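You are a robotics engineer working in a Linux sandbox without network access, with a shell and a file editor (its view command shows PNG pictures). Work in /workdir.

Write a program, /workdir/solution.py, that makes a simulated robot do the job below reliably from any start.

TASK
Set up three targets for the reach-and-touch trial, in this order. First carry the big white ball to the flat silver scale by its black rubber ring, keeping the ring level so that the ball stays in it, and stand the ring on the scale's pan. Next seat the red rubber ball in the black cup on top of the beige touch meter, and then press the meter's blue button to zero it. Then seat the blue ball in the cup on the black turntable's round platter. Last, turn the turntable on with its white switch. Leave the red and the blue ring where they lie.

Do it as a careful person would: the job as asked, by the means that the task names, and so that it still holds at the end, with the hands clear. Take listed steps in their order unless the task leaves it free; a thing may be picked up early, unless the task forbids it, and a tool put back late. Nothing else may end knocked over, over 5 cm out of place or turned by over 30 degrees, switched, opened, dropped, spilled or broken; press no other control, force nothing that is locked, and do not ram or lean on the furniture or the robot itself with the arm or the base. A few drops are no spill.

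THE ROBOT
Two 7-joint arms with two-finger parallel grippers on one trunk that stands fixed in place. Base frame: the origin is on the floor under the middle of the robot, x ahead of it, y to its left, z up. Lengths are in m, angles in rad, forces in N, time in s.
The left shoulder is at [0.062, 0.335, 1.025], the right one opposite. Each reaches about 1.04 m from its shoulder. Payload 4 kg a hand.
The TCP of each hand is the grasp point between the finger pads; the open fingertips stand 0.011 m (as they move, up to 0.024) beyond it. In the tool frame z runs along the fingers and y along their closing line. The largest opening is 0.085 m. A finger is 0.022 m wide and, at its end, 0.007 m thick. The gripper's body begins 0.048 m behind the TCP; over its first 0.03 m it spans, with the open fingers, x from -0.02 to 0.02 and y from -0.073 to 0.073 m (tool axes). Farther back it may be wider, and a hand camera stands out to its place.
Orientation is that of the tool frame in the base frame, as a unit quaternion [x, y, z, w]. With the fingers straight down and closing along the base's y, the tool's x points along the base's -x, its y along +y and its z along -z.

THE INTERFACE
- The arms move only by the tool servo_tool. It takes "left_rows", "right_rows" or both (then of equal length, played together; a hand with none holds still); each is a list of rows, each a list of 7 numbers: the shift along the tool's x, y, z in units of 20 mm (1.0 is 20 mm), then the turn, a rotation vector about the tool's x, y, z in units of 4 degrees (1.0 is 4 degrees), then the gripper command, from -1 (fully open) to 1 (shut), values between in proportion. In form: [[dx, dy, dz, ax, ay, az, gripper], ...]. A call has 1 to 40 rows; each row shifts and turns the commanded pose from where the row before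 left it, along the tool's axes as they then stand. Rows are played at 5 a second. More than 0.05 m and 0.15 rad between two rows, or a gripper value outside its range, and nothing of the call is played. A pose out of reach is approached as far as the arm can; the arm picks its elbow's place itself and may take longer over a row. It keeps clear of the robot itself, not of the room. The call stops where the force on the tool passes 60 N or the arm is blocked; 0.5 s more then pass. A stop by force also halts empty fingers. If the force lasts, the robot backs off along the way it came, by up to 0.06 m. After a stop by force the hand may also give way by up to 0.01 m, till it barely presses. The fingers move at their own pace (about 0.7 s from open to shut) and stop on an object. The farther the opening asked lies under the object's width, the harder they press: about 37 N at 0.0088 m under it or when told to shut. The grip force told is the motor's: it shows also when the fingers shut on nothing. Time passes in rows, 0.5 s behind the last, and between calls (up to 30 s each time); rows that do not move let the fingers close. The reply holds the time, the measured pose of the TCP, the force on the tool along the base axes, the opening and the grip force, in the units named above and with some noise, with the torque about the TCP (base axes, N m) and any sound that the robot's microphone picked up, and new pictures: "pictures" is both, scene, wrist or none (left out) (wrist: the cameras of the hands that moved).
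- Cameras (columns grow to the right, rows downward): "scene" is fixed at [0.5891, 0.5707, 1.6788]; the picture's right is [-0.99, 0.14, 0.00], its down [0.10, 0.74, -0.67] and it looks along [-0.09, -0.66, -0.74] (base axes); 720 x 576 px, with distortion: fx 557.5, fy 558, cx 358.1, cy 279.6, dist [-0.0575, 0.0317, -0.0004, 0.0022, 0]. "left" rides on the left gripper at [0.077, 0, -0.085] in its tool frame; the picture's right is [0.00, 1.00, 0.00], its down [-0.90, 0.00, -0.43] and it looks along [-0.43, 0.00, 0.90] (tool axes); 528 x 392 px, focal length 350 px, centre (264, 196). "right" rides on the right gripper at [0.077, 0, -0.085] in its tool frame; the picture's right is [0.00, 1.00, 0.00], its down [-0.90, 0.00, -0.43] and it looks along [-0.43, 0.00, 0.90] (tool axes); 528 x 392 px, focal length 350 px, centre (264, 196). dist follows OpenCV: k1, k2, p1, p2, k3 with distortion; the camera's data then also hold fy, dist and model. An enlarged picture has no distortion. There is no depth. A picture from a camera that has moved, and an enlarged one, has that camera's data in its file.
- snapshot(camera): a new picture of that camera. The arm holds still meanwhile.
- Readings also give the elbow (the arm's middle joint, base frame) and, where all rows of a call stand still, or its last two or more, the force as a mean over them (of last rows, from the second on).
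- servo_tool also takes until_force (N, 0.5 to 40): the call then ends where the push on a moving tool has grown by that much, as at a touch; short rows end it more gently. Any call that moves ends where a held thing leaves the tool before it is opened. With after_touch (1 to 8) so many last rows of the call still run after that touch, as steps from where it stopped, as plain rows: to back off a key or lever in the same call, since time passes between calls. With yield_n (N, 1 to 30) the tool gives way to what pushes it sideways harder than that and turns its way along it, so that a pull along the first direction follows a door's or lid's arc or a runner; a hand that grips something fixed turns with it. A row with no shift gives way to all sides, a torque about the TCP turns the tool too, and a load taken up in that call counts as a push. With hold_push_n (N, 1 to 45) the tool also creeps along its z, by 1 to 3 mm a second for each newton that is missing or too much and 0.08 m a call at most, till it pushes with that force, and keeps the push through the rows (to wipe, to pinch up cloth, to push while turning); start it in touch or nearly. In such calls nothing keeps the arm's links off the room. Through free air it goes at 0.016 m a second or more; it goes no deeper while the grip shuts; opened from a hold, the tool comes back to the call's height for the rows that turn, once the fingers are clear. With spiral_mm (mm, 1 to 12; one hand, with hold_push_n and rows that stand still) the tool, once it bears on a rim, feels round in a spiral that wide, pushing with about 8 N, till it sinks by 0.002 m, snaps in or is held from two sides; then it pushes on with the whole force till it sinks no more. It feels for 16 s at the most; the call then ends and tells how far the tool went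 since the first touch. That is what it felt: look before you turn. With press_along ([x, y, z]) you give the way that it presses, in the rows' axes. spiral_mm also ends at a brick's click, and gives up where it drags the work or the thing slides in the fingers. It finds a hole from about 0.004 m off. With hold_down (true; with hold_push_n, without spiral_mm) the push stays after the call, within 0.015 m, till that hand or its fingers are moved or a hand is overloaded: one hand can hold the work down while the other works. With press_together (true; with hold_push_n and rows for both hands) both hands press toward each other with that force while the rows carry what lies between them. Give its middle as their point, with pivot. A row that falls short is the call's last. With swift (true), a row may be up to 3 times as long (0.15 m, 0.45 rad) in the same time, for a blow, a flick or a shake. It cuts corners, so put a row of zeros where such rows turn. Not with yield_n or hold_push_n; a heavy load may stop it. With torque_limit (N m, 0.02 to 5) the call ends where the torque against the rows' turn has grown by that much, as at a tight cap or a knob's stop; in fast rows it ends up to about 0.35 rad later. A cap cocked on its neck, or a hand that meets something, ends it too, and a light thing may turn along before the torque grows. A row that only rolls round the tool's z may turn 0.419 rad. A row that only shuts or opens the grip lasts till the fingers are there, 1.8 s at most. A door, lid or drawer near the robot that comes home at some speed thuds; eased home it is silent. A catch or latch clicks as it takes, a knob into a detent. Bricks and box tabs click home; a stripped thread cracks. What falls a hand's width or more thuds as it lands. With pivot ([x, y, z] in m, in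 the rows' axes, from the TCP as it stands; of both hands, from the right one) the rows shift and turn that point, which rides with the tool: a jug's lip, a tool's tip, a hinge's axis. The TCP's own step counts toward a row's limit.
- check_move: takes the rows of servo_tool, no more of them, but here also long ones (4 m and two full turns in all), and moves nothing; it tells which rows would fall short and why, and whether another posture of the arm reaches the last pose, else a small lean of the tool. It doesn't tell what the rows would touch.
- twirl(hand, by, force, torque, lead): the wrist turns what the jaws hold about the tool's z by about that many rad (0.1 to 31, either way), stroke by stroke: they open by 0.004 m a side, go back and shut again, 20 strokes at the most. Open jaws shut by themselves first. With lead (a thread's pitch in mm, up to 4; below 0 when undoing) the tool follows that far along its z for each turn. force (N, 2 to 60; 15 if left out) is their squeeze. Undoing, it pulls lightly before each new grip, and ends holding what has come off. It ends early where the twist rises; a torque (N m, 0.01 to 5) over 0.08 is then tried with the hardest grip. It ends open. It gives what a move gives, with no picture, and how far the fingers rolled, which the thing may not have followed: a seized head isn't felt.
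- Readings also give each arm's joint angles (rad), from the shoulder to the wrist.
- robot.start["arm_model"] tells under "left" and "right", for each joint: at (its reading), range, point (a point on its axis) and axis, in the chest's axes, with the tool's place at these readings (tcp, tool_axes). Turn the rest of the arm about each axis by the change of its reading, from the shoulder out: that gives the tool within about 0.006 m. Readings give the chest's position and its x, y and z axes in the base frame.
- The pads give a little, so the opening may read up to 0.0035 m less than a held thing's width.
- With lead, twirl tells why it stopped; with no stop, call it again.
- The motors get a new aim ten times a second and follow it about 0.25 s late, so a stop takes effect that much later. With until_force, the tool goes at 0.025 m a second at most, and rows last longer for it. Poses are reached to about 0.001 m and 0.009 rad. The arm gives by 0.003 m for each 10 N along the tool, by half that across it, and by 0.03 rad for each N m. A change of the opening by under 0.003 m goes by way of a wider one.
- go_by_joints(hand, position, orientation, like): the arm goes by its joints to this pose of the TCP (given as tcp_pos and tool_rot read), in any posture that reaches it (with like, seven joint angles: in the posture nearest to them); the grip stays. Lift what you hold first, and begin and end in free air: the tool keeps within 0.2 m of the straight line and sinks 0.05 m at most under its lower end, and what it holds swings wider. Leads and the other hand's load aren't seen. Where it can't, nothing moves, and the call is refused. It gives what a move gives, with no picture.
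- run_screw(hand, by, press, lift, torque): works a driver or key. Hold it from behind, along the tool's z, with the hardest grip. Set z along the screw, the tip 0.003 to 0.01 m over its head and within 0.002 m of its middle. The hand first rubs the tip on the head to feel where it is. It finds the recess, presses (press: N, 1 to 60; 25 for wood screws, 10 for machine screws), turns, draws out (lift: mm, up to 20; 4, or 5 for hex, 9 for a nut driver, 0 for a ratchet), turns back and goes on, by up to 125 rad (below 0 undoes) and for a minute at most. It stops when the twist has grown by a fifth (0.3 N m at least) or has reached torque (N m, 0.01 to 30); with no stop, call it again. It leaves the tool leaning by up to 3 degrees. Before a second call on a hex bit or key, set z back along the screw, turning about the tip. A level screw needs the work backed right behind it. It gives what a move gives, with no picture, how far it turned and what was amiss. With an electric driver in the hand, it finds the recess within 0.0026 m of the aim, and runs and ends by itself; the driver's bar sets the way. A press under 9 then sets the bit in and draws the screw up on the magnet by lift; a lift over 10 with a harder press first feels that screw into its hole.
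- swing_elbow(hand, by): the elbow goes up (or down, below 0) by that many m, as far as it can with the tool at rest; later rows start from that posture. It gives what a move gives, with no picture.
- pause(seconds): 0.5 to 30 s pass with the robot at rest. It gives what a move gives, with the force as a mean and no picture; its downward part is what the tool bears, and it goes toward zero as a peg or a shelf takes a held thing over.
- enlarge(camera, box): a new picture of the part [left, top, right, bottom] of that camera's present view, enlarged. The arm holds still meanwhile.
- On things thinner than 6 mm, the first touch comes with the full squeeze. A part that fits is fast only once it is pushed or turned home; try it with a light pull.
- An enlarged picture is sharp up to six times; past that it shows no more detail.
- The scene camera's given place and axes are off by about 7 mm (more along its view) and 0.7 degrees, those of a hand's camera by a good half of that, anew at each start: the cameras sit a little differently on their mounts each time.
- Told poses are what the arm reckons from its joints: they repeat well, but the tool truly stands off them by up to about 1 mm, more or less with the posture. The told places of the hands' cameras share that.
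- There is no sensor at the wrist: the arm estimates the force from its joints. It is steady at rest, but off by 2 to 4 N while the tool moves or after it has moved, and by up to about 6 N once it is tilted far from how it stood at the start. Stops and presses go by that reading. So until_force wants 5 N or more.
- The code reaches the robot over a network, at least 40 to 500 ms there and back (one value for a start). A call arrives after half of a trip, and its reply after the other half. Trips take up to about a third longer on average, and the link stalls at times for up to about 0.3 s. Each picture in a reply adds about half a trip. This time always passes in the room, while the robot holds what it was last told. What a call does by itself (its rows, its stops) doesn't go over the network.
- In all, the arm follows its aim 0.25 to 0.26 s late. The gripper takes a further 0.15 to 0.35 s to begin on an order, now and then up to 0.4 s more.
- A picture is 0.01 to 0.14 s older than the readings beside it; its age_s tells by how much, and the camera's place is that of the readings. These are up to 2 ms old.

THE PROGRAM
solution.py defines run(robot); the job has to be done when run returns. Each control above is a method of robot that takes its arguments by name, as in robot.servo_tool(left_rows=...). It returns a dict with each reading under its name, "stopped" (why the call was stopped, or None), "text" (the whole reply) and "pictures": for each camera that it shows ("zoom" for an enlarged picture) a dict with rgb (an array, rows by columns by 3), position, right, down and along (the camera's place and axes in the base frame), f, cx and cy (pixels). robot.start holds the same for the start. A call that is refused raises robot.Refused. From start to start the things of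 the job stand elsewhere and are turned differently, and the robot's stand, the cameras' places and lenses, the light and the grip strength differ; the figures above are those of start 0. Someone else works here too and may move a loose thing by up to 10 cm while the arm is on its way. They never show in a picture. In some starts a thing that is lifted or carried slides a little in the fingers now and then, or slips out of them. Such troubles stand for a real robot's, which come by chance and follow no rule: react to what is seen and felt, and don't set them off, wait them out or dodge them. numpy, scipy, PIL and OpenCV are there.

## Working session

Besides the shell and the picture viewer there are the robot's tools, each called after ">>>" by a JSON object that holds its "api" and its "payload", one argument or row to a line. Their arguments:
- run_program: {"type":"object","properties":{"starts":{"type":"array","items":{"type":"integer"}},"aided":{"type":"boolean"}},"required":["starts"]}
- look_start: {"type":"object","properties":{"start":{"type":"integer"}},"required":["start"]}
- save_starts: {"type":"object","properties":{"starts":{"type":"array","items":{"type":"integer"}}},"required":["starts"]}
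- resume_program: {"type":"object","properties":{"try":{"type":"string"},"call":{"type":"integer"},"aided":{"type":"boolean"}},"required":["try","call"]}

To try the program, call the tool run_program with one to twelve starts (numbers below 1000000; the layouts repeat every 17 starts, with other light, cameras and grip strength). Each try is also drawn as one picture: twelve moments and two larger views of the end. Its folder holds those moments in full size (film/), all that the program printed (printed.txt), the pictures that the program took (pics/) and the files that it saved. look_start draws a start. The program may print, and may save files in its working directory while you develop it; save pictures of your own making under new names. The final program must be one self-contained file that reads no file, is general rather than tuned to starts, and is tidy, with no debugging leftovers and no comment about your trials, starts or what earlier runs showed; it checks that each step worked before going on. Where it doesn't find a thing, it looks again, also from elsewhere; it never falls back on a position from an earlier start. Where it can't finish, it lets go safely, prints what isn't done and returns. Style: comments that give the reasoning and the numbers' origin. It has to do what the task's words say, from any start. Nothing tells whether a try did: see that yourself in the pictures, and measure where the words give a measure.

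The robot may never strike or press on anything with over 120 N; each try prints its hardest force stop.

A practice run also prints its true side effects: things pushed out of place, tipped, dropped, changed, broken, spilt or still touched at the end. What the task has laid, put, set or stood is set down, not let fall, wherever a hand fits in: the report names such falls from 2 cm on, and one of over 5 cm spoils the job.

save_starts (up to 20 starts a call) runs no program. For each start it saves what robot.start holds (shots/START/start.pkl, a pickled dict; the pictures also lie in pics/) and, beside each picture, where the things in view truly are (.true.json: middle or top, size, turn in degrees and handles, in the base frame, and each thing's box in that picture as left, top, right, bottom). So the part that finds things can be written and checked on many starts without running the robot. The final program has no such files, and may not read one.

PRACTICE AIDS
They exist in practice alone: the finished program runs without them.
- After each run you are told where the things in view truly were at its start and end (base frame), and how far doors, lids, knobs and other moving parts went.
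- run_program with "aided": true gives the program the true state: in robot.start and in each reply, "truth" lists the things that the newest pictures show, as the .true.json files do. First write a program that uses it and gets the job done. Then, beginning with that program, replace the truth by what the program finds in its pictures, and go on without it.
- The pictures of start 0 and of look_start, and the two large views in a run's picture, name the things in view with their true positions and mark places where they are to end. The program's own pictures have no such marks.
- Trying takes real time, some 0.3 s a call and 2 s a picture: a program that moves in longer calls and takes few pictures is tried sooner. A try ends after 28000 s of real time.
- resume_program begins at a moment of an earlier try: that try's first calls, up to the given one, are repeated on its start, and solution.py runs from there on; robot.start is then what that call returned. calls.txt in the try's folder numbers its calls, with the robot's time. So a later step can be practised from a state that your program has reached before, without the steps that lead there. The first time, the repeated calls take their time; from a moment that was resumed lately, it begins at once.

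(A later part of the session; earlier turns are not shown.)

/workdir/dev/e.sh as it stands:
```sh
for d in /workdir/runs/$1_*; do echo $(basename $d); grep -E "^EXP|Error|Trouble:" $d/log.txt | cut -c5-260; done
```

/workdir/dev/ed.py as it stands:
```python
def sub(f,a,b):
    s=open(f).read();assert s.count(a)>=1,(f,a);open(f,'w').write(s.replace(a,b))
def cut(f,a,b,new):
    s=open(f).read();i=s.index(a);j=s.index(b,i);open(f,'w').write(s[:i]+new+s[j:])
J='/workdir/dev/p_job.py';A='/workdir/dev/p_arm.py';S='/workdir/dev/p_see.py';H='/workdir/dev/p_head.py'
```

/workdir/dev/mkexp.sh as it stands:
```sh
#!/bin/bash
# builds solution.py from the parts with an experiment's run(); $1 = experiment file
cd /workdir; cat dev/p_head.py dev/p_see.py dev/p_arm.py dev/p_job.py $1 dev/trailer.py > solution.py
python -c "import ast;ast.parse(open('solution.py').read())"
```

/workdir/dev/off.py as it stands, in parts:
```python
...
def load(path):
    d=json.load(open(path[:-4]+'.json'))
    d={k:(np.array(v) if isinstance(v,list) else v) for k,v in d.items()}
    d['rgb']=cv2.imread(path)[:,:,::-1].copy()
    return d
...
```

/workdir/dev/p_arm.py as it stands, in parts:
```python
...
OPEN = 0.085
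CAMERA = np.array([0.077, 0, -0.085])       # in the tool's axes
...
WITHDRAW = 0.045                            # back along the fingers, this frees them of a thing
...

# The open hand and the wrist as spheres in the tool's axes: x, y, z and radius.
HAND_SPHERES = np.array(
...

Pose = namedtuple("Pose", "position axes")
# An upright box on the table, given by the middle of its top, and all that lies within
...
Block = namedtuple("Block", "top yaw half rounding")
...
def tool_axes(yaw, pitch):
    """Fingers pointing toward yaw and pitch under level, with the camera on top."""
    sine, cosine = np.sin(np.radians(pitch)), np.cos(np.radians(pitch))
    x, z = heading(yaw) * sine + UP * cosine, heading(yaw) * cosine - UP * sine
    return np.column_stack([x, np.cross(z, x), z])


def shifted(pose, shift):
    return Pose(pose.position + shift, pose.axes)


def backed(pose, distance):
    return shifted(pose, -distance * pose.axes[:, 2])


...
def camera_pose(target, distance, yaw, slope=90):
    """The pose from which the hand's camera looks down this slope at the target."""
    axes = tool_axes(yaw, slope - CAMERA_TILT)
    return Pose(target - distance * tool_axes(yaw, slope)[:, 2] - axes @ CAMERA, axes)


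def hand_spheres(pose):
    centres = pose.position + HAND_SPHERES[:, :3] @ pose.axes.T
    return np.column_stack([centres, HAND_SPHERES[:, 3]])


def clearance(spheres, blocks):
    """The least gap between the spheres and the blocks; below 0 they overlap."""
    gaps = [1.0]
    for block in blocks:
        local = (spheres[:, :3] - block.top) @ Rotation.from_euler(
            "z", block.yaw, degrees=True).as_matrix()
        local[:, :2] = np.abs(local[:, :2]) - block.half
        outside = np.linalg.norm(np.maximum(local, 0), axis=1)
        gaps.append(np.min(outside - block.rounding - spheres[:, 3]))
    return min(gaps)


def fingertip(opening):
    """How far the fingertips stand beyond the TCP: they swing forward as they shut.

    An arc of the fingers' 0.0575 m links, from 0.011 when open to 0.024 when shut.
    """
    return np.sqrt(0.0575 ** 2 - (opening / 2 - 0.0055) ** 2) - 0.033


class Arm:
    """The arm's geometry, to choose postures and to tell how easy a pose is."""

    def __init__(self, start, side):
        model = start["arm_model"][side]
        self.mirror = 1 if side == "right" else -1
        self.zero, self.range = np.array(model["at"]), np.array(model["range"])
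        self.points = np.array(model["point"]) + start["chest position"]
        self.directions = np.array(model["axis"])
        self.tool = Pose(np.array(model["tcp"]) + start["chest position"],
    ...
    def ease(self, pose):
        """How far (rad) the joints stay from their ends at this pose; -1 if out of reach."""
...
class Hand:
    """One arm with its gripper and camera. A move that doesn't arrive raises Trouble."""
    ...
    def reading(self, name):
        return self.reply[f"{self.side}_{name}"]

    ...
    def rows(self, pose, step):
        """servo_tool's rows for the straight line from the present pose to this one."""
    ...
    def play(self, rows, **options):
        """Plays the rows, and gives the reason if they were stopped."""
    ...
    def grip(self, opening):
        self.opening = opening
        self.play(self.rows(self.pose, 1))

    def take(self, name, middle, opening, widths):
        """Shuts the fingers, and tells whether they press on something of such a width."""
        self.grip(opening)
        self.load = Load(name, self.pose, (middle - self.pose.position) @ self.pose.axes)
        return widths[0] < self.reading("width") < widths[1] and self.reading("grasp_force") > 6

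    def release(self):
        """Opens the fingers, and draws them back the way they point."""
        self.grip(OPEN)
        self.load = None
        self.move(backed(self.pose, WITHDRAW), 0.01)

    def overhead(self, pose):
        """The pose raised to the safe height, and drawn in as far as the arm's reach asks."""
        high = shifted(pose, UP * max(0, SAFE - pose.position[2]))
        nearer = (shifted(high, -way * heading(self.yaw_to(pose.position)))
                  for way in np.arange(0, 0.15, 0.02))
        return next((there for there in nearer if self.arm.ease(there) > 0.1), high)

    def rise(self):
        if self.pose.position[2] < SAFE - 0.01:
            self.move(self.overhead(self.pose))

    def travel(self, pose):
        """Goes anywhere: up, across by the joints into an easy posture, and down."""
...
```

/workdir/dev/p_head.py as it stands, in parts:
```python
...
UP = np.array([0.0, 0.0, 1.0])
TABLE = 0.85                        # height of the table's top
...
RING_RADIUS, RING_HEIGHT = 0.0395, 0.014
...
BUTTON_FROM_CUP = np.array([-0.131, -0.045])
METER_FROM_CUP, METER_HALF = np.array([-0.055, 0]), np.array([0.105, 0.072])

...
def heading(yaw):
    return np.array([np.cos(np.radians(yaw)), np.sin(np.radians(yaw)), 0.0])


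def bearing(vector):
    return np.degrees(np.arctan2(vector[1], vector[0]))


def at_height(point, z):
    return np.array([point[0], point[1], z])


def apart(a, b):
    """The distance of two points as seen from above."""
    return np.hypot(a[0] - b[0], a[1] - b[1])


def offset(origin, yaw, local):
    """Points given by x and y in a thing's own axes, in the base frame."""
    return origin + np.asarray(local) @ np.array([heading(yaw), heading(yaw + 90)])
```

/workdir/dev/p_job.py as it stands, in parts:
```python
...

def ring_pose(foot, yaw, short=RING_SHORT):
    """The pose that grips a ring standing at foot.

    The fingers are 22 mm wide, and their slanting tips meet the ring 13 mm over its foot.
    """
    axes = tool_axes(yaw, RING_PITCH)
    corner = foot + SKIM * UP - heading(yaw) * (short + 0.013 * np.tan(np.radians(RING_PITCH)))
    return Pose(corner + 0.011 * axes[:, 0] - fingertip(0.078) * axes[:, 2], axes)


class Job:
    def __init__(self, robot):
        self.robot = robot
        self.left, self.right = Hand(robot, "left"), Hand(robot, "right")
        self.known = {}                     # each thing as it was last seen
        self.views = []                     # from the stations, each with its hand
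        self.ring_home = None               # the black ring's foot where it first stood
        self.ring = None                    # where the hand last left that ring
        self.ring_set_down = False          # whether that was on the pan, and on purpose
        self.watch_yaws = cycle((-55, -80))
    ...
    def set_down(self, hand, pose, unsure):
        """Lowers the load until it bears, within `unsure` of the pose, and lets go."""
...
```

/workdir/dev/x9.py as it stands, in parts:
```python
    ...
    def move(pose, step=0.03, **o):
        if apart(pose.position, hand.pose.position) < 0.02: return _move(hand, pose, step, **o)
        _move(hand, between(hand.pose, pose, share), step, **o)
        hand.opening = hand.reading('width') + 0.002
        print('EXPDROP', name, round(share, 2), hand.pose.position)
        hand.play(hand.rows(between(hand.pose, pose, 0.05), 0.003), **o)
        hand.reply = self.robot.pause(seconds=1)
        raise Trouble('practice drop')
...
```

```bash
cd /workdir && cat > dev/t25.py <<'E'
import glob,re,json,numpy as np,os
def layout(k):
    T={}
    for f in glob.glob(f'shots/{k%17}/pics/*.true.json'):
        for t in json.load(open(f))['things']:
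            T[t['name']]=np.array(t.get('centre',t.get('top')))
    return T
for d in sorted(glob.glob('runs/*')):
    if not os.path.exists(d+'/log.txt'): continue
    L=open(d+'/log.txt').read().split('\n'); k=int(d.split('start')[1]); T=layout(k); cup=T['touch meter seat']; pan=T['bench scale pan']
    p=None
    for i,l in enumerate(L):
        m=re.match(r'\s+\d+ \w+ r t[\d.]+ p(\[.*?\])',l)
        if m: p=np.array(eval(m.group(1)))
        if l.startswith('Trying to stand') or l.startswith('EXPDROP white'):
            if not ('left' in l or 'lost' in l or 'EXPDROP' in l or 'was stopped' in l): continue
            ball=None
            for l2 in L[i+1:i+80]:
                m=re.match(r'RINGS \[(.*?)\] (.*)',l2)
                if m: ball=np.array(m.group(1).split(),float); ring=re.findall(r'-?\d+\.\d*',m.group(2))[:3]; break
            print(d[5:], l[:7], 'hand',(p-[*cup[:2],0.85]).round(2),'pan',(pan-cup)[:2].round(2),'ball',None if ball is None else (ball-[*cup[:2],0.85]).round(3), 'ring', None if ball is None or not ring else (np.array(ring,float)-[*cup[:2],0.85]).round(3))
            break
E
python dev/t25.py
```

```text
010_start101 Trying  hand [-0.06 -0.27  0.08] pan [-0.27 -0.06] ball None ring None
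015_start101 Trying  hand [-0.07 -0.27  0.08] pan [-0.27 -0.06] ball None ring None
016_start123 Trying  hand [-0.06 -0.27  0.07] pan [-0.27 -0.07] ball None ring None
017_start123 Trying  hand [-0.04 -0.22  0.11] pan [-0.27 -0.07] ball None ring None
018_start123 Trying  hand [-0.04 -0.22  0.11] pan [-0.27 -0.07] ball [-0.031 -0.218  0.064] ring [-0.054 -0.249  0.007]
022_start200 Trying  hand [-0.06 -0.15  0.09] pan [-0.34  0.  ] ball [-0.048 -0.147  0.051] ring [-0.098 -0.241  0.007]
026_start134 Trying  hand [-0.2  -0.15  0.1 ] pan [-0.27 -0.05] ball None ring None
030_start134 Trying  hand [ 0.06 -0.15  0.11] pan [-0.27 -0.05] ball [ 0.095 -0.15   0.048] ring [-0.056 -0.25   0.007]
033_start138 Trying  hand [-0.13 -0.17  0.1 ] pan [-0.27  0.04] ball [-0.051 -0.144  0.051] ring [-0.131 -0.208  0.007]
034_start147 EXPDROP hand [-0.17 -0.1   0.1 ] pan [-0.27  0.08] ball [-0.08  -0.024  0.097] ring [-0.166 -0.066  0.007]
034_start148 Trying  hand [-0.06 -0.27  0.09] pan [-0.27  0.04] ball [ 0.105 -0.141  0.049] ring [-0.067 -0.275  0.007]
034_start149 EXPDROP hand [-0.25 -0.1   0.08] pan [-0.34  0.  ] ball [-0.209  0.224  0.051] ring [-0.254 -0.082  0.007]
034_start150 EXPDROP hand [-0.18 -0.15  0.09] pan [-0.27 -0.04] ball [-0.163 -0.151  0.062] ring None
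034_start151 EXPDROP hand [-0.21 -0.12  0.08] pan [-0.27 -0.05] ball [-0.265  0.178  0.051] ring None
034_start152 EXPDROP hand [-0.23 -0.12  0.08] pan [-0.27 -0.06] ball [-0.266  0.177  0.051] ring [-0.225 -0.102  0.025]
```

```bash
cd /workdir && grep -h "left the tool\|leaves the tool" runs/04*/log.txt runs/05*/log.txt runs/036*/log.txt | cut -c1-110; for s in 220 221 222; do echo == $s; cat runs/035_start$s/printed.txt | cut -c1-200; done; grep -n "" runs/035_start221/calls.txt | sed -n 28,48p | cut -c1-160
```

```text
     > stopped in row 3 (right hand): the held thing left the tool; the commanded pose is now the measured one
<run_path>.Trouble: the right hand was stopped: stopped in row 3 (right hand): the held thing left the tool; t
     > stopped in row 9 (right hand): the held thing left the tool; the commanded pose is now the measured one
     > stopped in row 9 (right hand): the held thing left the tool; the commanded pose is now the measured one
     > stopped in row 8 (right hand): the held thing left the tool; the commanded pose is now the measured one
     > stopped in row 12 (right hand): the held thing left the tool; the commanded pose is now the measured on
     > stopped in row 8 (right hand): the held thing left the tool; the commanded pose is now the measured one
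     > stopped in row 12 (right hand): the held thing left the tool; the commanded pose is now the measured on
     > stopped in row 10 (right hand): the held thing left the tool; the commanded pose is now the measured on
     > stopped in row 2 (right hand): the held thing left the tool; the commanded pose is now the measured one
EXP 70 stopped in row 2 (right hand): the held thing left the tool; the commanded pose is now the measured one
     > stopped in row 9 (right hand): the held thing left the tool; the commanded pose is now the measured one
     > stopped in row 13 (right hand): the held thing left the tool; the commanded pose is now the measured on
     > stopped in row 14 (right hand): the held thing left the tool; the commanded pose is now the measured on
     > stopped in row 4 (right hand): the held thing left the tool; the commanded pose is now the measured one
     > stopped in row 5 (right hand): the held thing left the tool; the commanded pose is now the measured one
     > stopped in row 10 (right hand): the held thing left the tool; the commanded pose is now the measured on
     > stopped in row 3 (right hand): the held thing left the tool; the commanded pose is now the measured one
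     > stopped in row 4 (right hand): the held thing left the tool; the commanded pose is now the measured one
     > stopped in row 4 (right hand): the held thing left the tool; the commanded pose is now the measured one
     > stopped in row 4 (right hand): the held thing left the tool; the commanded pose is now the measured one
     > stopped in row 4 (right hand): the held thing left the tool; the commanded pose is now the measured one
     > stopped in row 4 (right hand): the held thing left the tool; the commanded pose is now the measured one
     > stopped in row 4 (right hand): the held thing left the tool; the commanded pose is now the measured one
     > stopped in row 4 (right hand): the held thing left the tool; the commanded pose is now the measured one
     > stopped in row 4 (right hand): the held thing left the tool; the commanded pose is now the measured one
     > stopped in row 4 (right hand): the held thing left the tool; the commanded pose is now the measured one
     > stopped in row 4 (right hand): the held thing left the tool; the commanded pose is now the measured one
     > stopped in row 4 (right hand): the held thing left the tool; the commanded pose is now the measured one
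     > stopped in row 1 (right hand): the held thing left the tool; the commanded pose is now the measured one
EXP stopped in row 1 (right hand): the held thing left the tool; the commanded pose is now the measured one
== 220
Done: find the things
Trying to stand the white ball's ring on the scale: the right hand was stopped: stopped in row 1 (right hand): the held thing left the tool; the commanded pose is now the measured one
Trying to stand the white ball's ring on the scale: not found anywhere: white
Trying to stand the white ball's ring on the scale: not found anywhere: white
Trying to stand the white ball's ring on the scale: not found anywhere: white
Trying to stand the white ball's ring on the scale: not found anywhere: white
Trying to stand the white ball's ring on the scale: not found anywhere: white
Not done: stand the white ball's ring on the scale; seat the red ball on the meter; zero the meter; seat the blue ball on the turntable; switch the turntable on
== 221
Done: find the things
Trying to stand the white ball's ring on the scale: the right hand was stopped: stopped in row 7 (right hand): the held thing left the tool; the commanded pose is now the measured one
Trying to stand the white ball's ring on the scale: the right hand was stopped: stopped in row 7 (right hand): the held thing left the tool; the commanded pose is now the measured one
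Done: stand the white ball's ring on the scale
Done: seat the red ball on the meter
Done: zero the meter
Done: seat the blue ball on the turntable
Done: switch the turntable on
== 222
Done: find the things
Trying to stand the white ball's ring on the scale: the right hand was stopped: stopped in row 9 (right hand): the held thing left the tool; the commanded pose is now the measured one
Trying to stand the white ball's ring on the scale: the right hand was stopped: stopped in row 4 (right hand): the held thing left the tool; the commanded pose is now the measured one
Trying to stand the white ball's ring on the scale: the right hand was stopped: stopped in row 4 (right hand): the held thing left the tool; the commanded pose is now the measured one
Trying to stand the white ball's ring on the scale: the fingers get no hold on the white ball
Trying to stand the white ball's ring on the scale: the fingers get no hold on the white ball
Trying to stand the white ball's ring on the scale: the right hand was stopped: stopped in row 4 (right hand): the held thing left the tool; the commanded pose is now the measured one
Not done: stand the white ball's ring on the scale; seat the red ball on the meter; zero the meter; seat the blue ball on the turntable; switch the turntable on
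28:28 84.0 s snapshot
29:29 88.0 s servo_tool
30:30 91.4 s servo_tool
31:31 92.6 s servo_tool
32:32 93.1 s snapshot
33:33 95.4 s servo_tool
34:34 97.5 s servo_tool
35:35 99.1 s servo_tool
36:36 102.3 s servo_tool
37:37 103.9 s servo_tool
38:38 106.0 s servo_tool
39:39 107.9 s servo_tool
40:40 112.5 s go_by_joints
41:41 118.2 s go_by_joints
42:42 119.5 s servo_tool
43:43 119.9 s snapshot
44:44 121.6 s servo_tool
45:45 123.4 s go_by_joints
46:46 124.7 s servo_tool
47:47 125.2 s snapshot
48:48 127.0 s servo_tool
```

```bash
cd /workdir && cat > dev/t26.py <<'E'
import pickle,time,numpy as np
src=''.join(open(f'dev/p_{n}.py').read() for n in ('head','see','arm','job'))
trace=lambda *a:None
exec(src)
st=pickle.load(open('shots/0/start.pkl','rb')); arm=Arm(st,'right')
t=time.time(); arm.ease(ring_pose(np.array([0.7,-0.3,0.85]),55)); print('t',time.time()-t)
for y in (-0.26,-0.16):
  for pitch in (72,60,50,42):
    print(y,pitch,[(yaw,max([round(float(x),2) for x in np.arange(0.7,1.1,0.01) if arm.ease(Pose(np.array([x,y,0.878]),tool_axes(yaw,pitch)))>0.1],default=None)) for yaw in (-30,0,30,45,60,90,180)])
for x in (0.66,0.71,0.76):
  for y in (-0.37,-0.32,-0.27):
    print(x,y,[(yaw,round(float(arm.ease(ring_pose(np.array([x,y,0.85]),yaw,0.06))),2)) for yaw in (55,65,75,80,85,90,100)])
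E
python dev/t26.py
```

```text
t 0.01605510711669922
-0.26 72 [(-30, 0.83), (0, 0.85), (30, 0.84), (45, 0.83), (60, 0.81), (90, 0.76), (180, None)]
-0.26 60 [(-30, 0.88), (0, 0.92), (30, 0.9), (45, 0.87), (60, 0.84), (90, 0.76), (180, None)]
-0.26 50 [(-30, 0.92), (0, 0.96), (30, 0.94), (45, 0.91), (60, 0.86), (90, 0.76), (180, None)]
-0.26 42 [(-30, 0.95), (0, 1.0), (30, 0.97), (45, 0.93), (60, 0.87), (90, 0.75), (180, None)]
-0.16 72 [(-30, 0.81), (0, 0.83), (30, 0.83), (45, 0.82), (60, 0.8), (90, 0.76), (180, None)]
-0.16 60 [(-30, 0.85), (0, 0.9), (30, 0.89), (45, 0.87), (60, 0.84), (90, 0.76), (180, None)]
-0.16 50 [(-30, 0.89), (0, 0.95), (30, 0.94), (45, 0.91), (60, 0.87), (90, 0.77), (180, None)]
-0.16 42 [(-30, 0.91), (0, 0.98), (30, 0.97), (45, 0.93), (60, 0.89), (90, 0.77), (180, None)]
0.66 -0.37 [(55, 0.79), (65, 0.83), (75, 0.74), (80, 0.58), (85, 0.38), (90, 0.13), (100, -1.0)]
0.66 -0.32 [(55, 0.76), (65, 0.81), (75, 0.82), (80, 0.74), (85, 0.58), (90, 0.38), (100, -1.0)]
0.66 -0.27 [(55, 0.74), (65, 0.79), (75, 0.82), (80, 0.82), (85, 0.72), (90, 0.55), (100, 0.08)]
0.71 -0.37 [(55, 0.79), (65, 0.81), (75, 0.49), (80, 0.26), (85, -0.15), (90, -1.0), (100, -1.0)]
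0.71 -0.32 [(55, 0.77), (65, 0.81), (75, 0.66), (80, 0.47), (85, 0.24), (90, -0.26), (100, -1.0)]
0.71 -0.27 [(55, 0.75), (65, 0.79), (75, 0.8), (80, 0.63), (85, 0.43), (90, 0.18), (100, -1.0)]
0.76 -0.37 [(55, 0.79), (65, 0.61), (75, 0.11), (80, -1.0), (85, -1.0), (90, -1.0), (100, -1.0)]
0.76 -0.32 [(55, 0.77), (65, 0.76), (75, 0.37), (80, 0.05), (85, -1.0), (90, -1.0), (100, -1.0)]
0.76 -0.27 [(55, 0.76), (65, 0.79), (75, 0.53), (80, 0.3), (85, -0.08), (90, -1.0), (100, -1.0)]
```

```bash
cd /workdir && mkdir -p dev/old/035 && cp dev/p_*.py dev/old/035/ && cat > /tmp/e.py <<'E'
exec(open('/workdir/dev/ed.py').read())
cut(A,'# The open hand and the wrist as spheres','Pose = namedtuple','''# The gripper's body, the box under it, the camera and the wrist as spheres in the tool's
# axes: x, y, z and radius.
BODY_SPHERES = ([[0, 0, -0.07, 0.03], [-0.032, 0, -0.1, 0.025], [*CAMERA, 0.03]]
                + [[0, 0, z, 0.047] for z in np.arange(-0.11, -0.32, -0.04)])

''')
cut(A,'def hand_spheres(pose):','def clearance','')
sub(A,'''class Arm:
''','''def hand_spheres(pose, opening=OPEN):
    """Spheres that hold the hand. A finger's pad and joint move with it, its knuckle less so."""
    pad, tip = opening / 2, fingertip(opening)
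    finger = [(pad + 0.0035, tip - 0.009, 0.011), (pad + 0.0075, tip - 0.036, 0.013),
              (pad + 0.0175, tip - 0.051, 0.013), (0.032 + pad / 2, -0.06, 0.02)]
    spheres = np.array(BODY_SPHERES + [[0, side * y, z, radius]
                                       for y, z, radius in finger for side in (-1, 1)])
    return np.column_stack([pose.position + spheres[:, :3] @ pose.axes.T, spheres[:, 3]])


class Arm:
''')
sub(H,'np.array([0.105, 0.072])','np.array([0.105, 0.08])')
sub(J,'''class Job:
''','''def wall_pose(foot, yaw, pitch, side):
    """The pose that grips the empty ring's left or right wall, with one finger in its hollow.

    The wall is 17 mm thick. The fingertips slant: their low corners stay 2 mm over the ring's
    foot, and what meets the wall lies about over these corners.
    """
    axes = tool_axes(yaw, pitch)
    corner = offset(foot + 0.002 * UP, yaw, [-0.004, side * (RING_RADIUS - 0.008)])
    return Pose(corner + 0.011 * axes[:, 0] - fingertip(0.017) * axes[:, 2], axes)


def roll_poses(foot, ball, pitch):
    """The poses that push the white ball along its floor and into the ring at foot."""
    yaw, first = bearing(foot - ball), apart(foot, ball) + 0.058
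    axes = tool_axes(yaw, pitch)
    corner = axes @ [0.011, 0, fingertip(ROLL_OPENING)]
    return [Pose(foot - way * heading(yaw) + np.interp(way, *ROLL_WAY.T) * UP - corner, axes)
            for way in (first, *ROLL_WAY[ROLL_WAY[:, 0] < first, 0][::-1])]


class Job:
''')
sub(J,'''

def ring_pose(''','''
# Between fingers this far apart the white ball keeps its course when it is pushed.
ROLL_OPENING = 0.028
# The way of the fingertips' upper corners that rolls that ball into its ring, as distance
# before the ring's middle and height. They push under the ball's middle, where their friction
# can't jam it. At the rim they rise with the ball's back, so that it climbs and leaves the
# light ring in its place. They end where the seated ball is just clear of them.
ROLL_WAY = np.array([[0.052, 0.055], [0.09, 0.055], [0.103, 0.043], [0.112, 0.021],
                     [0.135, 0.021], [0.15, 0.034]])


def ring_pose(''')
E
python /tmp/e.py; cat > dev/x23.py <<'E'

def run(robot):
    h = Hand(robot, "right")
    last = [np.array([0.68, -0.3, 0.857])]
    def state():
        T = robot.snapshot(camera='right')['truth']
        b = next((np.array(t['centre']) for t in T if t['name'] == 'white ball'), None)
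        c = [np.array(t['centre']) for t in T if t['name'] == 'rubber ball ring' and t['centre'][0] > 0.58]
        if c: last[0] = c[0]
        return last[0], b
    h.travel(camera_pose(np.array([0.7, -0.3, 0.88]), 0.35, 0))
    c, b = state(); home = at_height(c, TABLE)
    job = Job(robot); job.right = h
    for pitch, wpitch, out, turn in CASES:
        foot = at_height(c, TABLE)
        axes = tool_axes(out, 72)
        p = Pose(foot - 0.06 * heading(out) + 0.025 * UP - axes @ [0.011, 0, fingertip(0.036)], axes)
        h.travel(h.overhead(p)); h.grip(0.036)
        h.move(p); h.move(shifted(p, 0.02 * heading(out)), 0.01)
        h.move(shifted(p, 0.055 * heading(out) + 0.04 * UP), 0.005)
        h.move(shifted(p, 0.07 * heading(out) + 0.04 * UP), 0.005)
        h.travel(camera_pose(np.array([0.7, -0.3, 0.88]), 0.35, 0))
        c, b = state(); print('EXP out', c, b, round(apart(c, b), 3))
        if apart(c, b) < 0.02: return
        spot = at_height(b, TABLE) + 0.1 * heading(turn)
        pick, put = wall_pose(at_height(c, TABLE), 0, wpitch, -1), wall_pose(spot, 35, wpitch, -1)
        h.travel(backed(pick, WITHDRAW)); h.grip(0.05); h.move(pick, until_force=15)
        held = h.take('ring', at_height(c, TABLE), 0.004, (0.007, 0.022))
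        print('EXP wall', wpitch, held, h.reading('width'), h.reading('grasp_force'), 'gap', round(clearance(hand_spheres(put, 0.05), [Block(b, 0, [0, 0], 0.05)]), 3))
        h.move(shifted(h.pose, 0.12 * UP)); h.move(Pose(at_height(put.position, h.pose.position[2]), put.axes))
        job.set_down(h, put, 0.005); h.rise()
        c, b2 = state(); print('EXP put', (1000 * (c - spot)).round(), 'ball moved', (1000 * (b2 - b)).round()); b = b2
        foot = at_height(c, TABLE); yaw = bearing(c - b)
        poses = roll_poses(foot + 0.002 * heading(yaw + 90), b - 0.003 * heading(yaw + 90), pitch)
        h.travel(h.overhead(poses[0])); h.grip(ROLL_OPENING); h.move(poses[0], until_force=15)
        for pose in poses[1:]:
            h.play(h.rows(pose, 0.004))
            c2, b2 = state()
            print('EXP', pitch, 'ring', (1000 * (c2 - foot) @ heading(yaw)).round(), 'ball', (1000 * (b2 - c2) @ np.array([heading(yaw), heading(yaw + 90), UP]).T).round(), h.reading('contact_force'))
        h.move(backed(h.pose, 0.05)); h.grip(OPEN)
        c, b = state(); print('EXP end', c, b)
        if apart(c, b) > 0.02: return
        p = ring_pose(at_height(c, TABLE), 40)
        h.travel(h.overhead(backed(p, 0.045))); h.move(backed(p, 0.045)); h.move(p, 0.008, within=0.0007); h.grip(0.07); h.grip(0.062)
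        h.move(shifted(h.pose, 0.006 * UP)); h.move(shifted(ring_pose(home, 55), 0.006 * UP), 0.015); h.move(ring_pose(home, 55)); h.release()
        c, b = state()
CASES = [(62, 55, 70, -12), (52, 45, 60, -5), (72, 65, 90, -4), (52, 50, 45, 0)]
E
dev/mkexp.sh dev/x23.py
```

```text
(no output)
```

>>> {"api": "run_program", "payload": {
  "starts": [2,5],
  "aided": true
}}

```text
start 2: the program ran to its end; ended at 162 s after 74 calls; force stops 0; side effects: ball ring is still touched; white ball is still touched; picture: runs/056_start2/film.png
truly, at the start (base frame, m): rubber ball ring middle [0.66, -0.37, 0.857], turned -90.0 degrees; bench scale pan top [0.438, -0.075, 0.868], turned -90.0 degrees; red ball middle [0.47, -0.33, 0.88], turned -90.0 degrees; touch meter seat top [0.71, -0.12, 0.917], turned -90.0 degrees; zero button middle [0.579, -0.165, 0.909], slid to -0.0 (shut 0.0, open 0.004); blue ball middle [0.43, 0.13, 0.878], turned -90.0 degrees; turntable cup top [0.725, 0.095, 0.914], turned -90.0 degrees; turntable switch middle [0.572, 0.22, 0.905], turned to -25.0 degrees (shut -25.0, open 25.0); bench scale tare button middle [0.334, -0.13, 0.869], slid to -0.0 (shut 0.0, open 0.002); rubber ball ring middle [0.47, -0.33, 0.857], turned -90.0 degrees; bench scale middle [0.42, -0.075, 0.859], turned -90.0 degrees; rubber ball ring middle [0.43, 0.13, 0.857], turned -90.0 degrees; touch meter switch middle [0.583, -0.072, 0.91], turned to 25.0 degrees (shut -25.0, open 25.0); speed dial middle [0.578, 0.07, 0.91], turned to -50.0 degrees (shut -50.0, open 50.0); white ball middle [0.66, -0.37, 0.902], turned -90.0 degrees; touch meter cup middle [0.71, -0.12, 0.92], slid to 0.0 (shut -0.001, open 0.006)
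truly, at the end (base frame, m): rubber ball ring middle [0.85, -0.264, 0.876], turned -4.0 degrees; bench scale pan top [0.438, -0.075, 0.868], turned -90.0 degrees; red ball middle [0.47, -0.33, 0.88], turned -90.0 degrees; touch meter seat top [0.71, -0.12, 0.917], turned -90.0 degrees; zero button middle [0.579, -0.165, 0.909], slid to -0.0 (shut 0.0, open 0.004); blue ball middle [0.43, 0.13, 0.878], turned -90.0 degrees; turntable cup top [0.725, 0.095, 0.914], turned -90.0 degrees; turntable switch middle [0.572, 0.22, 0.905], turned to -25.0 degrees (shut -25.0, open 25.0); white ball middle [0.751, -0.253, 0.9], turned -117.0 degrees; touch meter cord middle [0.895, -0.125, 0.859]; touch meter plug middle [0.998, -0.14, 0.93], turned -90.0 degrees; touch meter cup middle [0.71, -0.12, 0.92], slid to 0.0 (shut -0.001, open 0.006); lens cap middle [0.87, -0.045, 0.902], turned -88.0 degrees; camera lens middle [0.87, -0.045, 0.877], turned -88.0 degrees; rubber ball ring middle [0.43, 0.13, 0.857], turned -90.0 degrees; lens cap middle [0.9, 0.02, 0.895], turned -98.0 degrees
truly, parts that move: zero button slides from 0 (shut) to 4 (open) mm: -0 at the start, -0 to -0 on the way, -0 at the end; turntable switch turns from -25 (shut) to 25 (open) degrees: -25 at the start, -25 to -25 on the way, -25 at the end; bench scale tare button slides from 0 (shut) to 2 (open) mm: -0 at the start, -0 to -0 on the way, -0 at the end; touch meter switch turns from -25 (shut) to 25 (open) degrees: 25 at the start, 25 to 25 on the way, 25 at the end; speed dial turns from -50 (shut) to 50 (open) degrees: -50 at the start, -50 to -50 on the way, -50 at the end; touch meter cup slides from -1 (shut) to 6 (open) mm: 0 at the start, 0 to 0 on the way, 0 at the end
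Traceback (most recent call last):
  File "solution.py", line 1438, in run
    try: _run(Spy())
         ~~~~^^^^^^^
  File "solution.py", line 1385, in run
    job.set_down(h, put, 0.005); h.rise()
    ~~~~~~~~~~~~^^^^^^^^^^^^^^^
  File "solution.py", line 1010, in set_down
    hand.move(shifted(pose, (unsure + 0.008) * UP), 0.01, within=0.0015)
    ~~~~~~~~~^^^^^^^^^^^^^^^^^^^^^^^^^^^^^^^^^^^^^^^^^^^^^^^^^^^^^^^^^^^
  File "solution.py", line 615, in move
    raise Trouble(f"the {self.side} hand stays {miss:.3f} m off its aim")
<run_path>.Trouble: the right hand stays 0.008 m off its aim

start 5: the program ran to its end; ended at 165 s after 76 calls; force stops 0; side effects: ball ring is still touched; white ball is still touched; picture: runs/056_start5/film.png
truly, at the start (base frame, m): rubber ball ring middle [0.66, -0.27, 0.857], turned -90.0 degrees; bench scale pan top [0.438, 0.086, 0.868], turned -90.0 degrees; red ball middle [0.47, -0.23, 0.88], turned -90.0 degrees; touch meter seat top [0.71, -0.02, 0.917], turned -90.0 degrees; zero button middle [0.579, -0.065, 0.909], slid to -0.0 (shut 0.0, open 0.004); blue ball middle [0.43, 0.23, 0.878], turned -90.0 degrees; turntable cup top [0.725, 0.195, 0.914], turned -90.0 degrees; turntable switch middle [0.572, 0.32, 0.905], turned to -25.0 degrees (shut -25.0, open 25.0); rubber ball ring middle [0.47, -0.23, 0.857], turned -90.0 degrees; touch meter switch middle [0.583, 0.028, 0.91], turned to 25.0 degrees (shut -25.0, open 25.0); bench scale tare button middle [0.334, 0.031, 0.869], slid to -0.0 (shut 0.0, open 0.002); bench scale middle [0.42, 0.086, 0.859], turned -90.0 degrees; white ball middle [0.66, -0.27, 0.902], turned -90.0 degrees; rubber ball ring middle [0.43, 0.23, 0.857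], turned -90.0 degrees; speed dial middle [0.578, 0.17, 0.91], turned to -50.0 degrees (shut -50.0, open 50.0); touch meter cup middle [0.71, -0.02, 0.92], slid to 0.0 (shut -0.001, open 0.006)
truly, at the end (base frame, m): rubber ball ring middle [0.818, -0.166, 0.875], turned 13.0 degrees; bench scale pan top [0.438, 0.086, 0.868], turned -90.0 degrees; red ball middle [0.47, -0.23, 0.88], turned -90.0 degrees; touch meter seat top [0.71, -0.02, 0.917], turned -90.0 degrees; zero button middle [0.579, -0.065, 0.909], slid to -0.0 (shut 0.0, open 0.004); blue ball middle [0.43, 0.23, 0.878], turned -90.0 degrees; turntable cup top [0.725, 0.195, 0.914], turned -90.0 degrees; turntable switch middle [0.572, 0.32, 0.905], turned to -25.0 degrees (shut -25.0, open 25.0); white ball middle [0.724, -0.153, 0.9], turned -117.0 degrees; touch meter cord middle [0.895, -0.025, 0.859]; touch meter cup middle [0.71, -0.02, 0.92], slid to 0.0 (shut -0.001, open 0.006); touch meter plug middle [0.998, -0.04, 0.93], turned -90.0 degrees; lens cap middle [0.87, 0.055, 0.902], turned -88.0 degrees; camera lens middle [0.87, 0.055, 0.877], turned -88.0 degrees; lens cap middle [0.9, 0.12, 0.895], turned -98.0 degrees; camera lens middle [0.9, 0.12, 0.874], turned -98.0 degrees
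truly, parts that move: zero button slides from 0 (shut) to 4 (open) mm: -0 at the start, -0 to -0 on the way, -0 at the end; turntable switch turns from -25 (shut) to 25 (open) degrees: -25 at the start, -25 to -25 on the way, -25 at the end; touch meter switch turns from -25 (shut) to 25 (open) degrees: 25 at the start, 25 to 25 on the way, 25 at the end; bench scale tare button slides from 0 (shut) to 2 (open) mm: -0 at the start, -0 to -0 on the way, -0 at the end; speed dial turns from -50 (shut) to 50 (open) degrees: -50 at the start, -50 to -50 on the way, -50 at the end; touch meter cup slides from -1 (shut) to 6 (open) mm: 0 at the start, 0 to 0 on the way, 0 at the end
Traceback (most recent call last):
  File "solution.py", line 1438, in run
    try: _run(Spy())
         ~~~~^^^^^^^
  File "solution.py", line 1385, in run
    job.set_down(h, put, 0.005); h.rise()
    ~~~~~~~~~~~~^^^^^^^^^^^^^^^
  File "solution.py", line 1010, in set_down
    hand.move(shifted(pose, (unsure + 0.008) * UP), 0.01, within=0.0015)
    ~~~~~~~~~^^^^^^^^^^^^^^^^^^^^^^^^^^^^^^^^^^^^^^^^^^^^^^^^^^^^^^^^^^^
  File "solution.py", line 615, in move
    raise Trouble(f"the {self.side} hand stays {miss:.3f} m off its aim")
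<run_path>.Trouble: the right hand stays 0.007 m off its aim
```

```bash
cd /workdir && dev/e.sh 056
```

```text
056_start2
out [ 0.664 -0.36   0.857] [ 0.706 -0.25   0.9  ] 0.118
wall 55 True 0.018 29.9 gap 0.001
put [-2. -4.  7.] ball moved [-13.   5.   0.]
62 ring 0.0 ball [-103.   -2.   43.] [-0.4, -0.8, 2.2]
62 ring 0.0 ball [-95.  -1.  43.] [-1.2, 0.2, 3.9]
62 ring 2.0 ball [-73.  -1.  43.] [-1.2, -0.2, 1.4]
62 ring 6.0 ball [-64.  -1.  50.] [0.1, -0.2, 1.1]
62 ring 12.0 ball [-54.  -2.  54.] [-0.6, 0.7, 1.4]
62 ring 16.0 ball [ 0.  0. 45.] [-0.5, 0.5, 2.4]
end [ 0.818 -0.277  0.857] [ 0.818 -0.277  0.902]
out [ 0.666 -0.358  0.857] [ 0.749 -0.252  0.9  ] 0.135
wall 45 True 0.017 29.7 gap -0.011
_path>.Trouble: the right hand stays 0.008 m off its aim
056_start5
out [ 0.662 -0.263  0.857] [ 0.711 -0.151  0.9  ] 0.122
wall 55 True 0.018 26.1 gap 0.001
put [-4. -3.  7.] ball moved [-13.   5.   0.]
62 ring 0.0 ball [-105.   -2.   43.] [-0.3, 1.8, -0.4]
62 ring 0.0 ball [-91.  -3.  43.] [1.6, 1.7, 1.4]
62 ring 0.0 ball [-73.  -0.  43.] [-0.5, 1.8, 0.1]
62 ring 4.0 ball [-62.  -0.  51.] [0.9, 3.4, 0.5]
62 ring 7.0 ball [-50.  -1.  56.] [-0.2, 1.2, 0.1]
62 ring 9.0 ball [ 0.  0. 45.] [-0.5, 1.2, 0.3]
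end [ 0.814 -0.177  0.857] [ 0.814 -0.177  0.902]
out [ 0.665 -0.262  0.857] [ 0.723 -0.152  0.9  ] 0.124
wall 45 True 0.0184 25.6 gap -0.011
_path>.Trouble: the right hand stays 0.007 m off its aim
```

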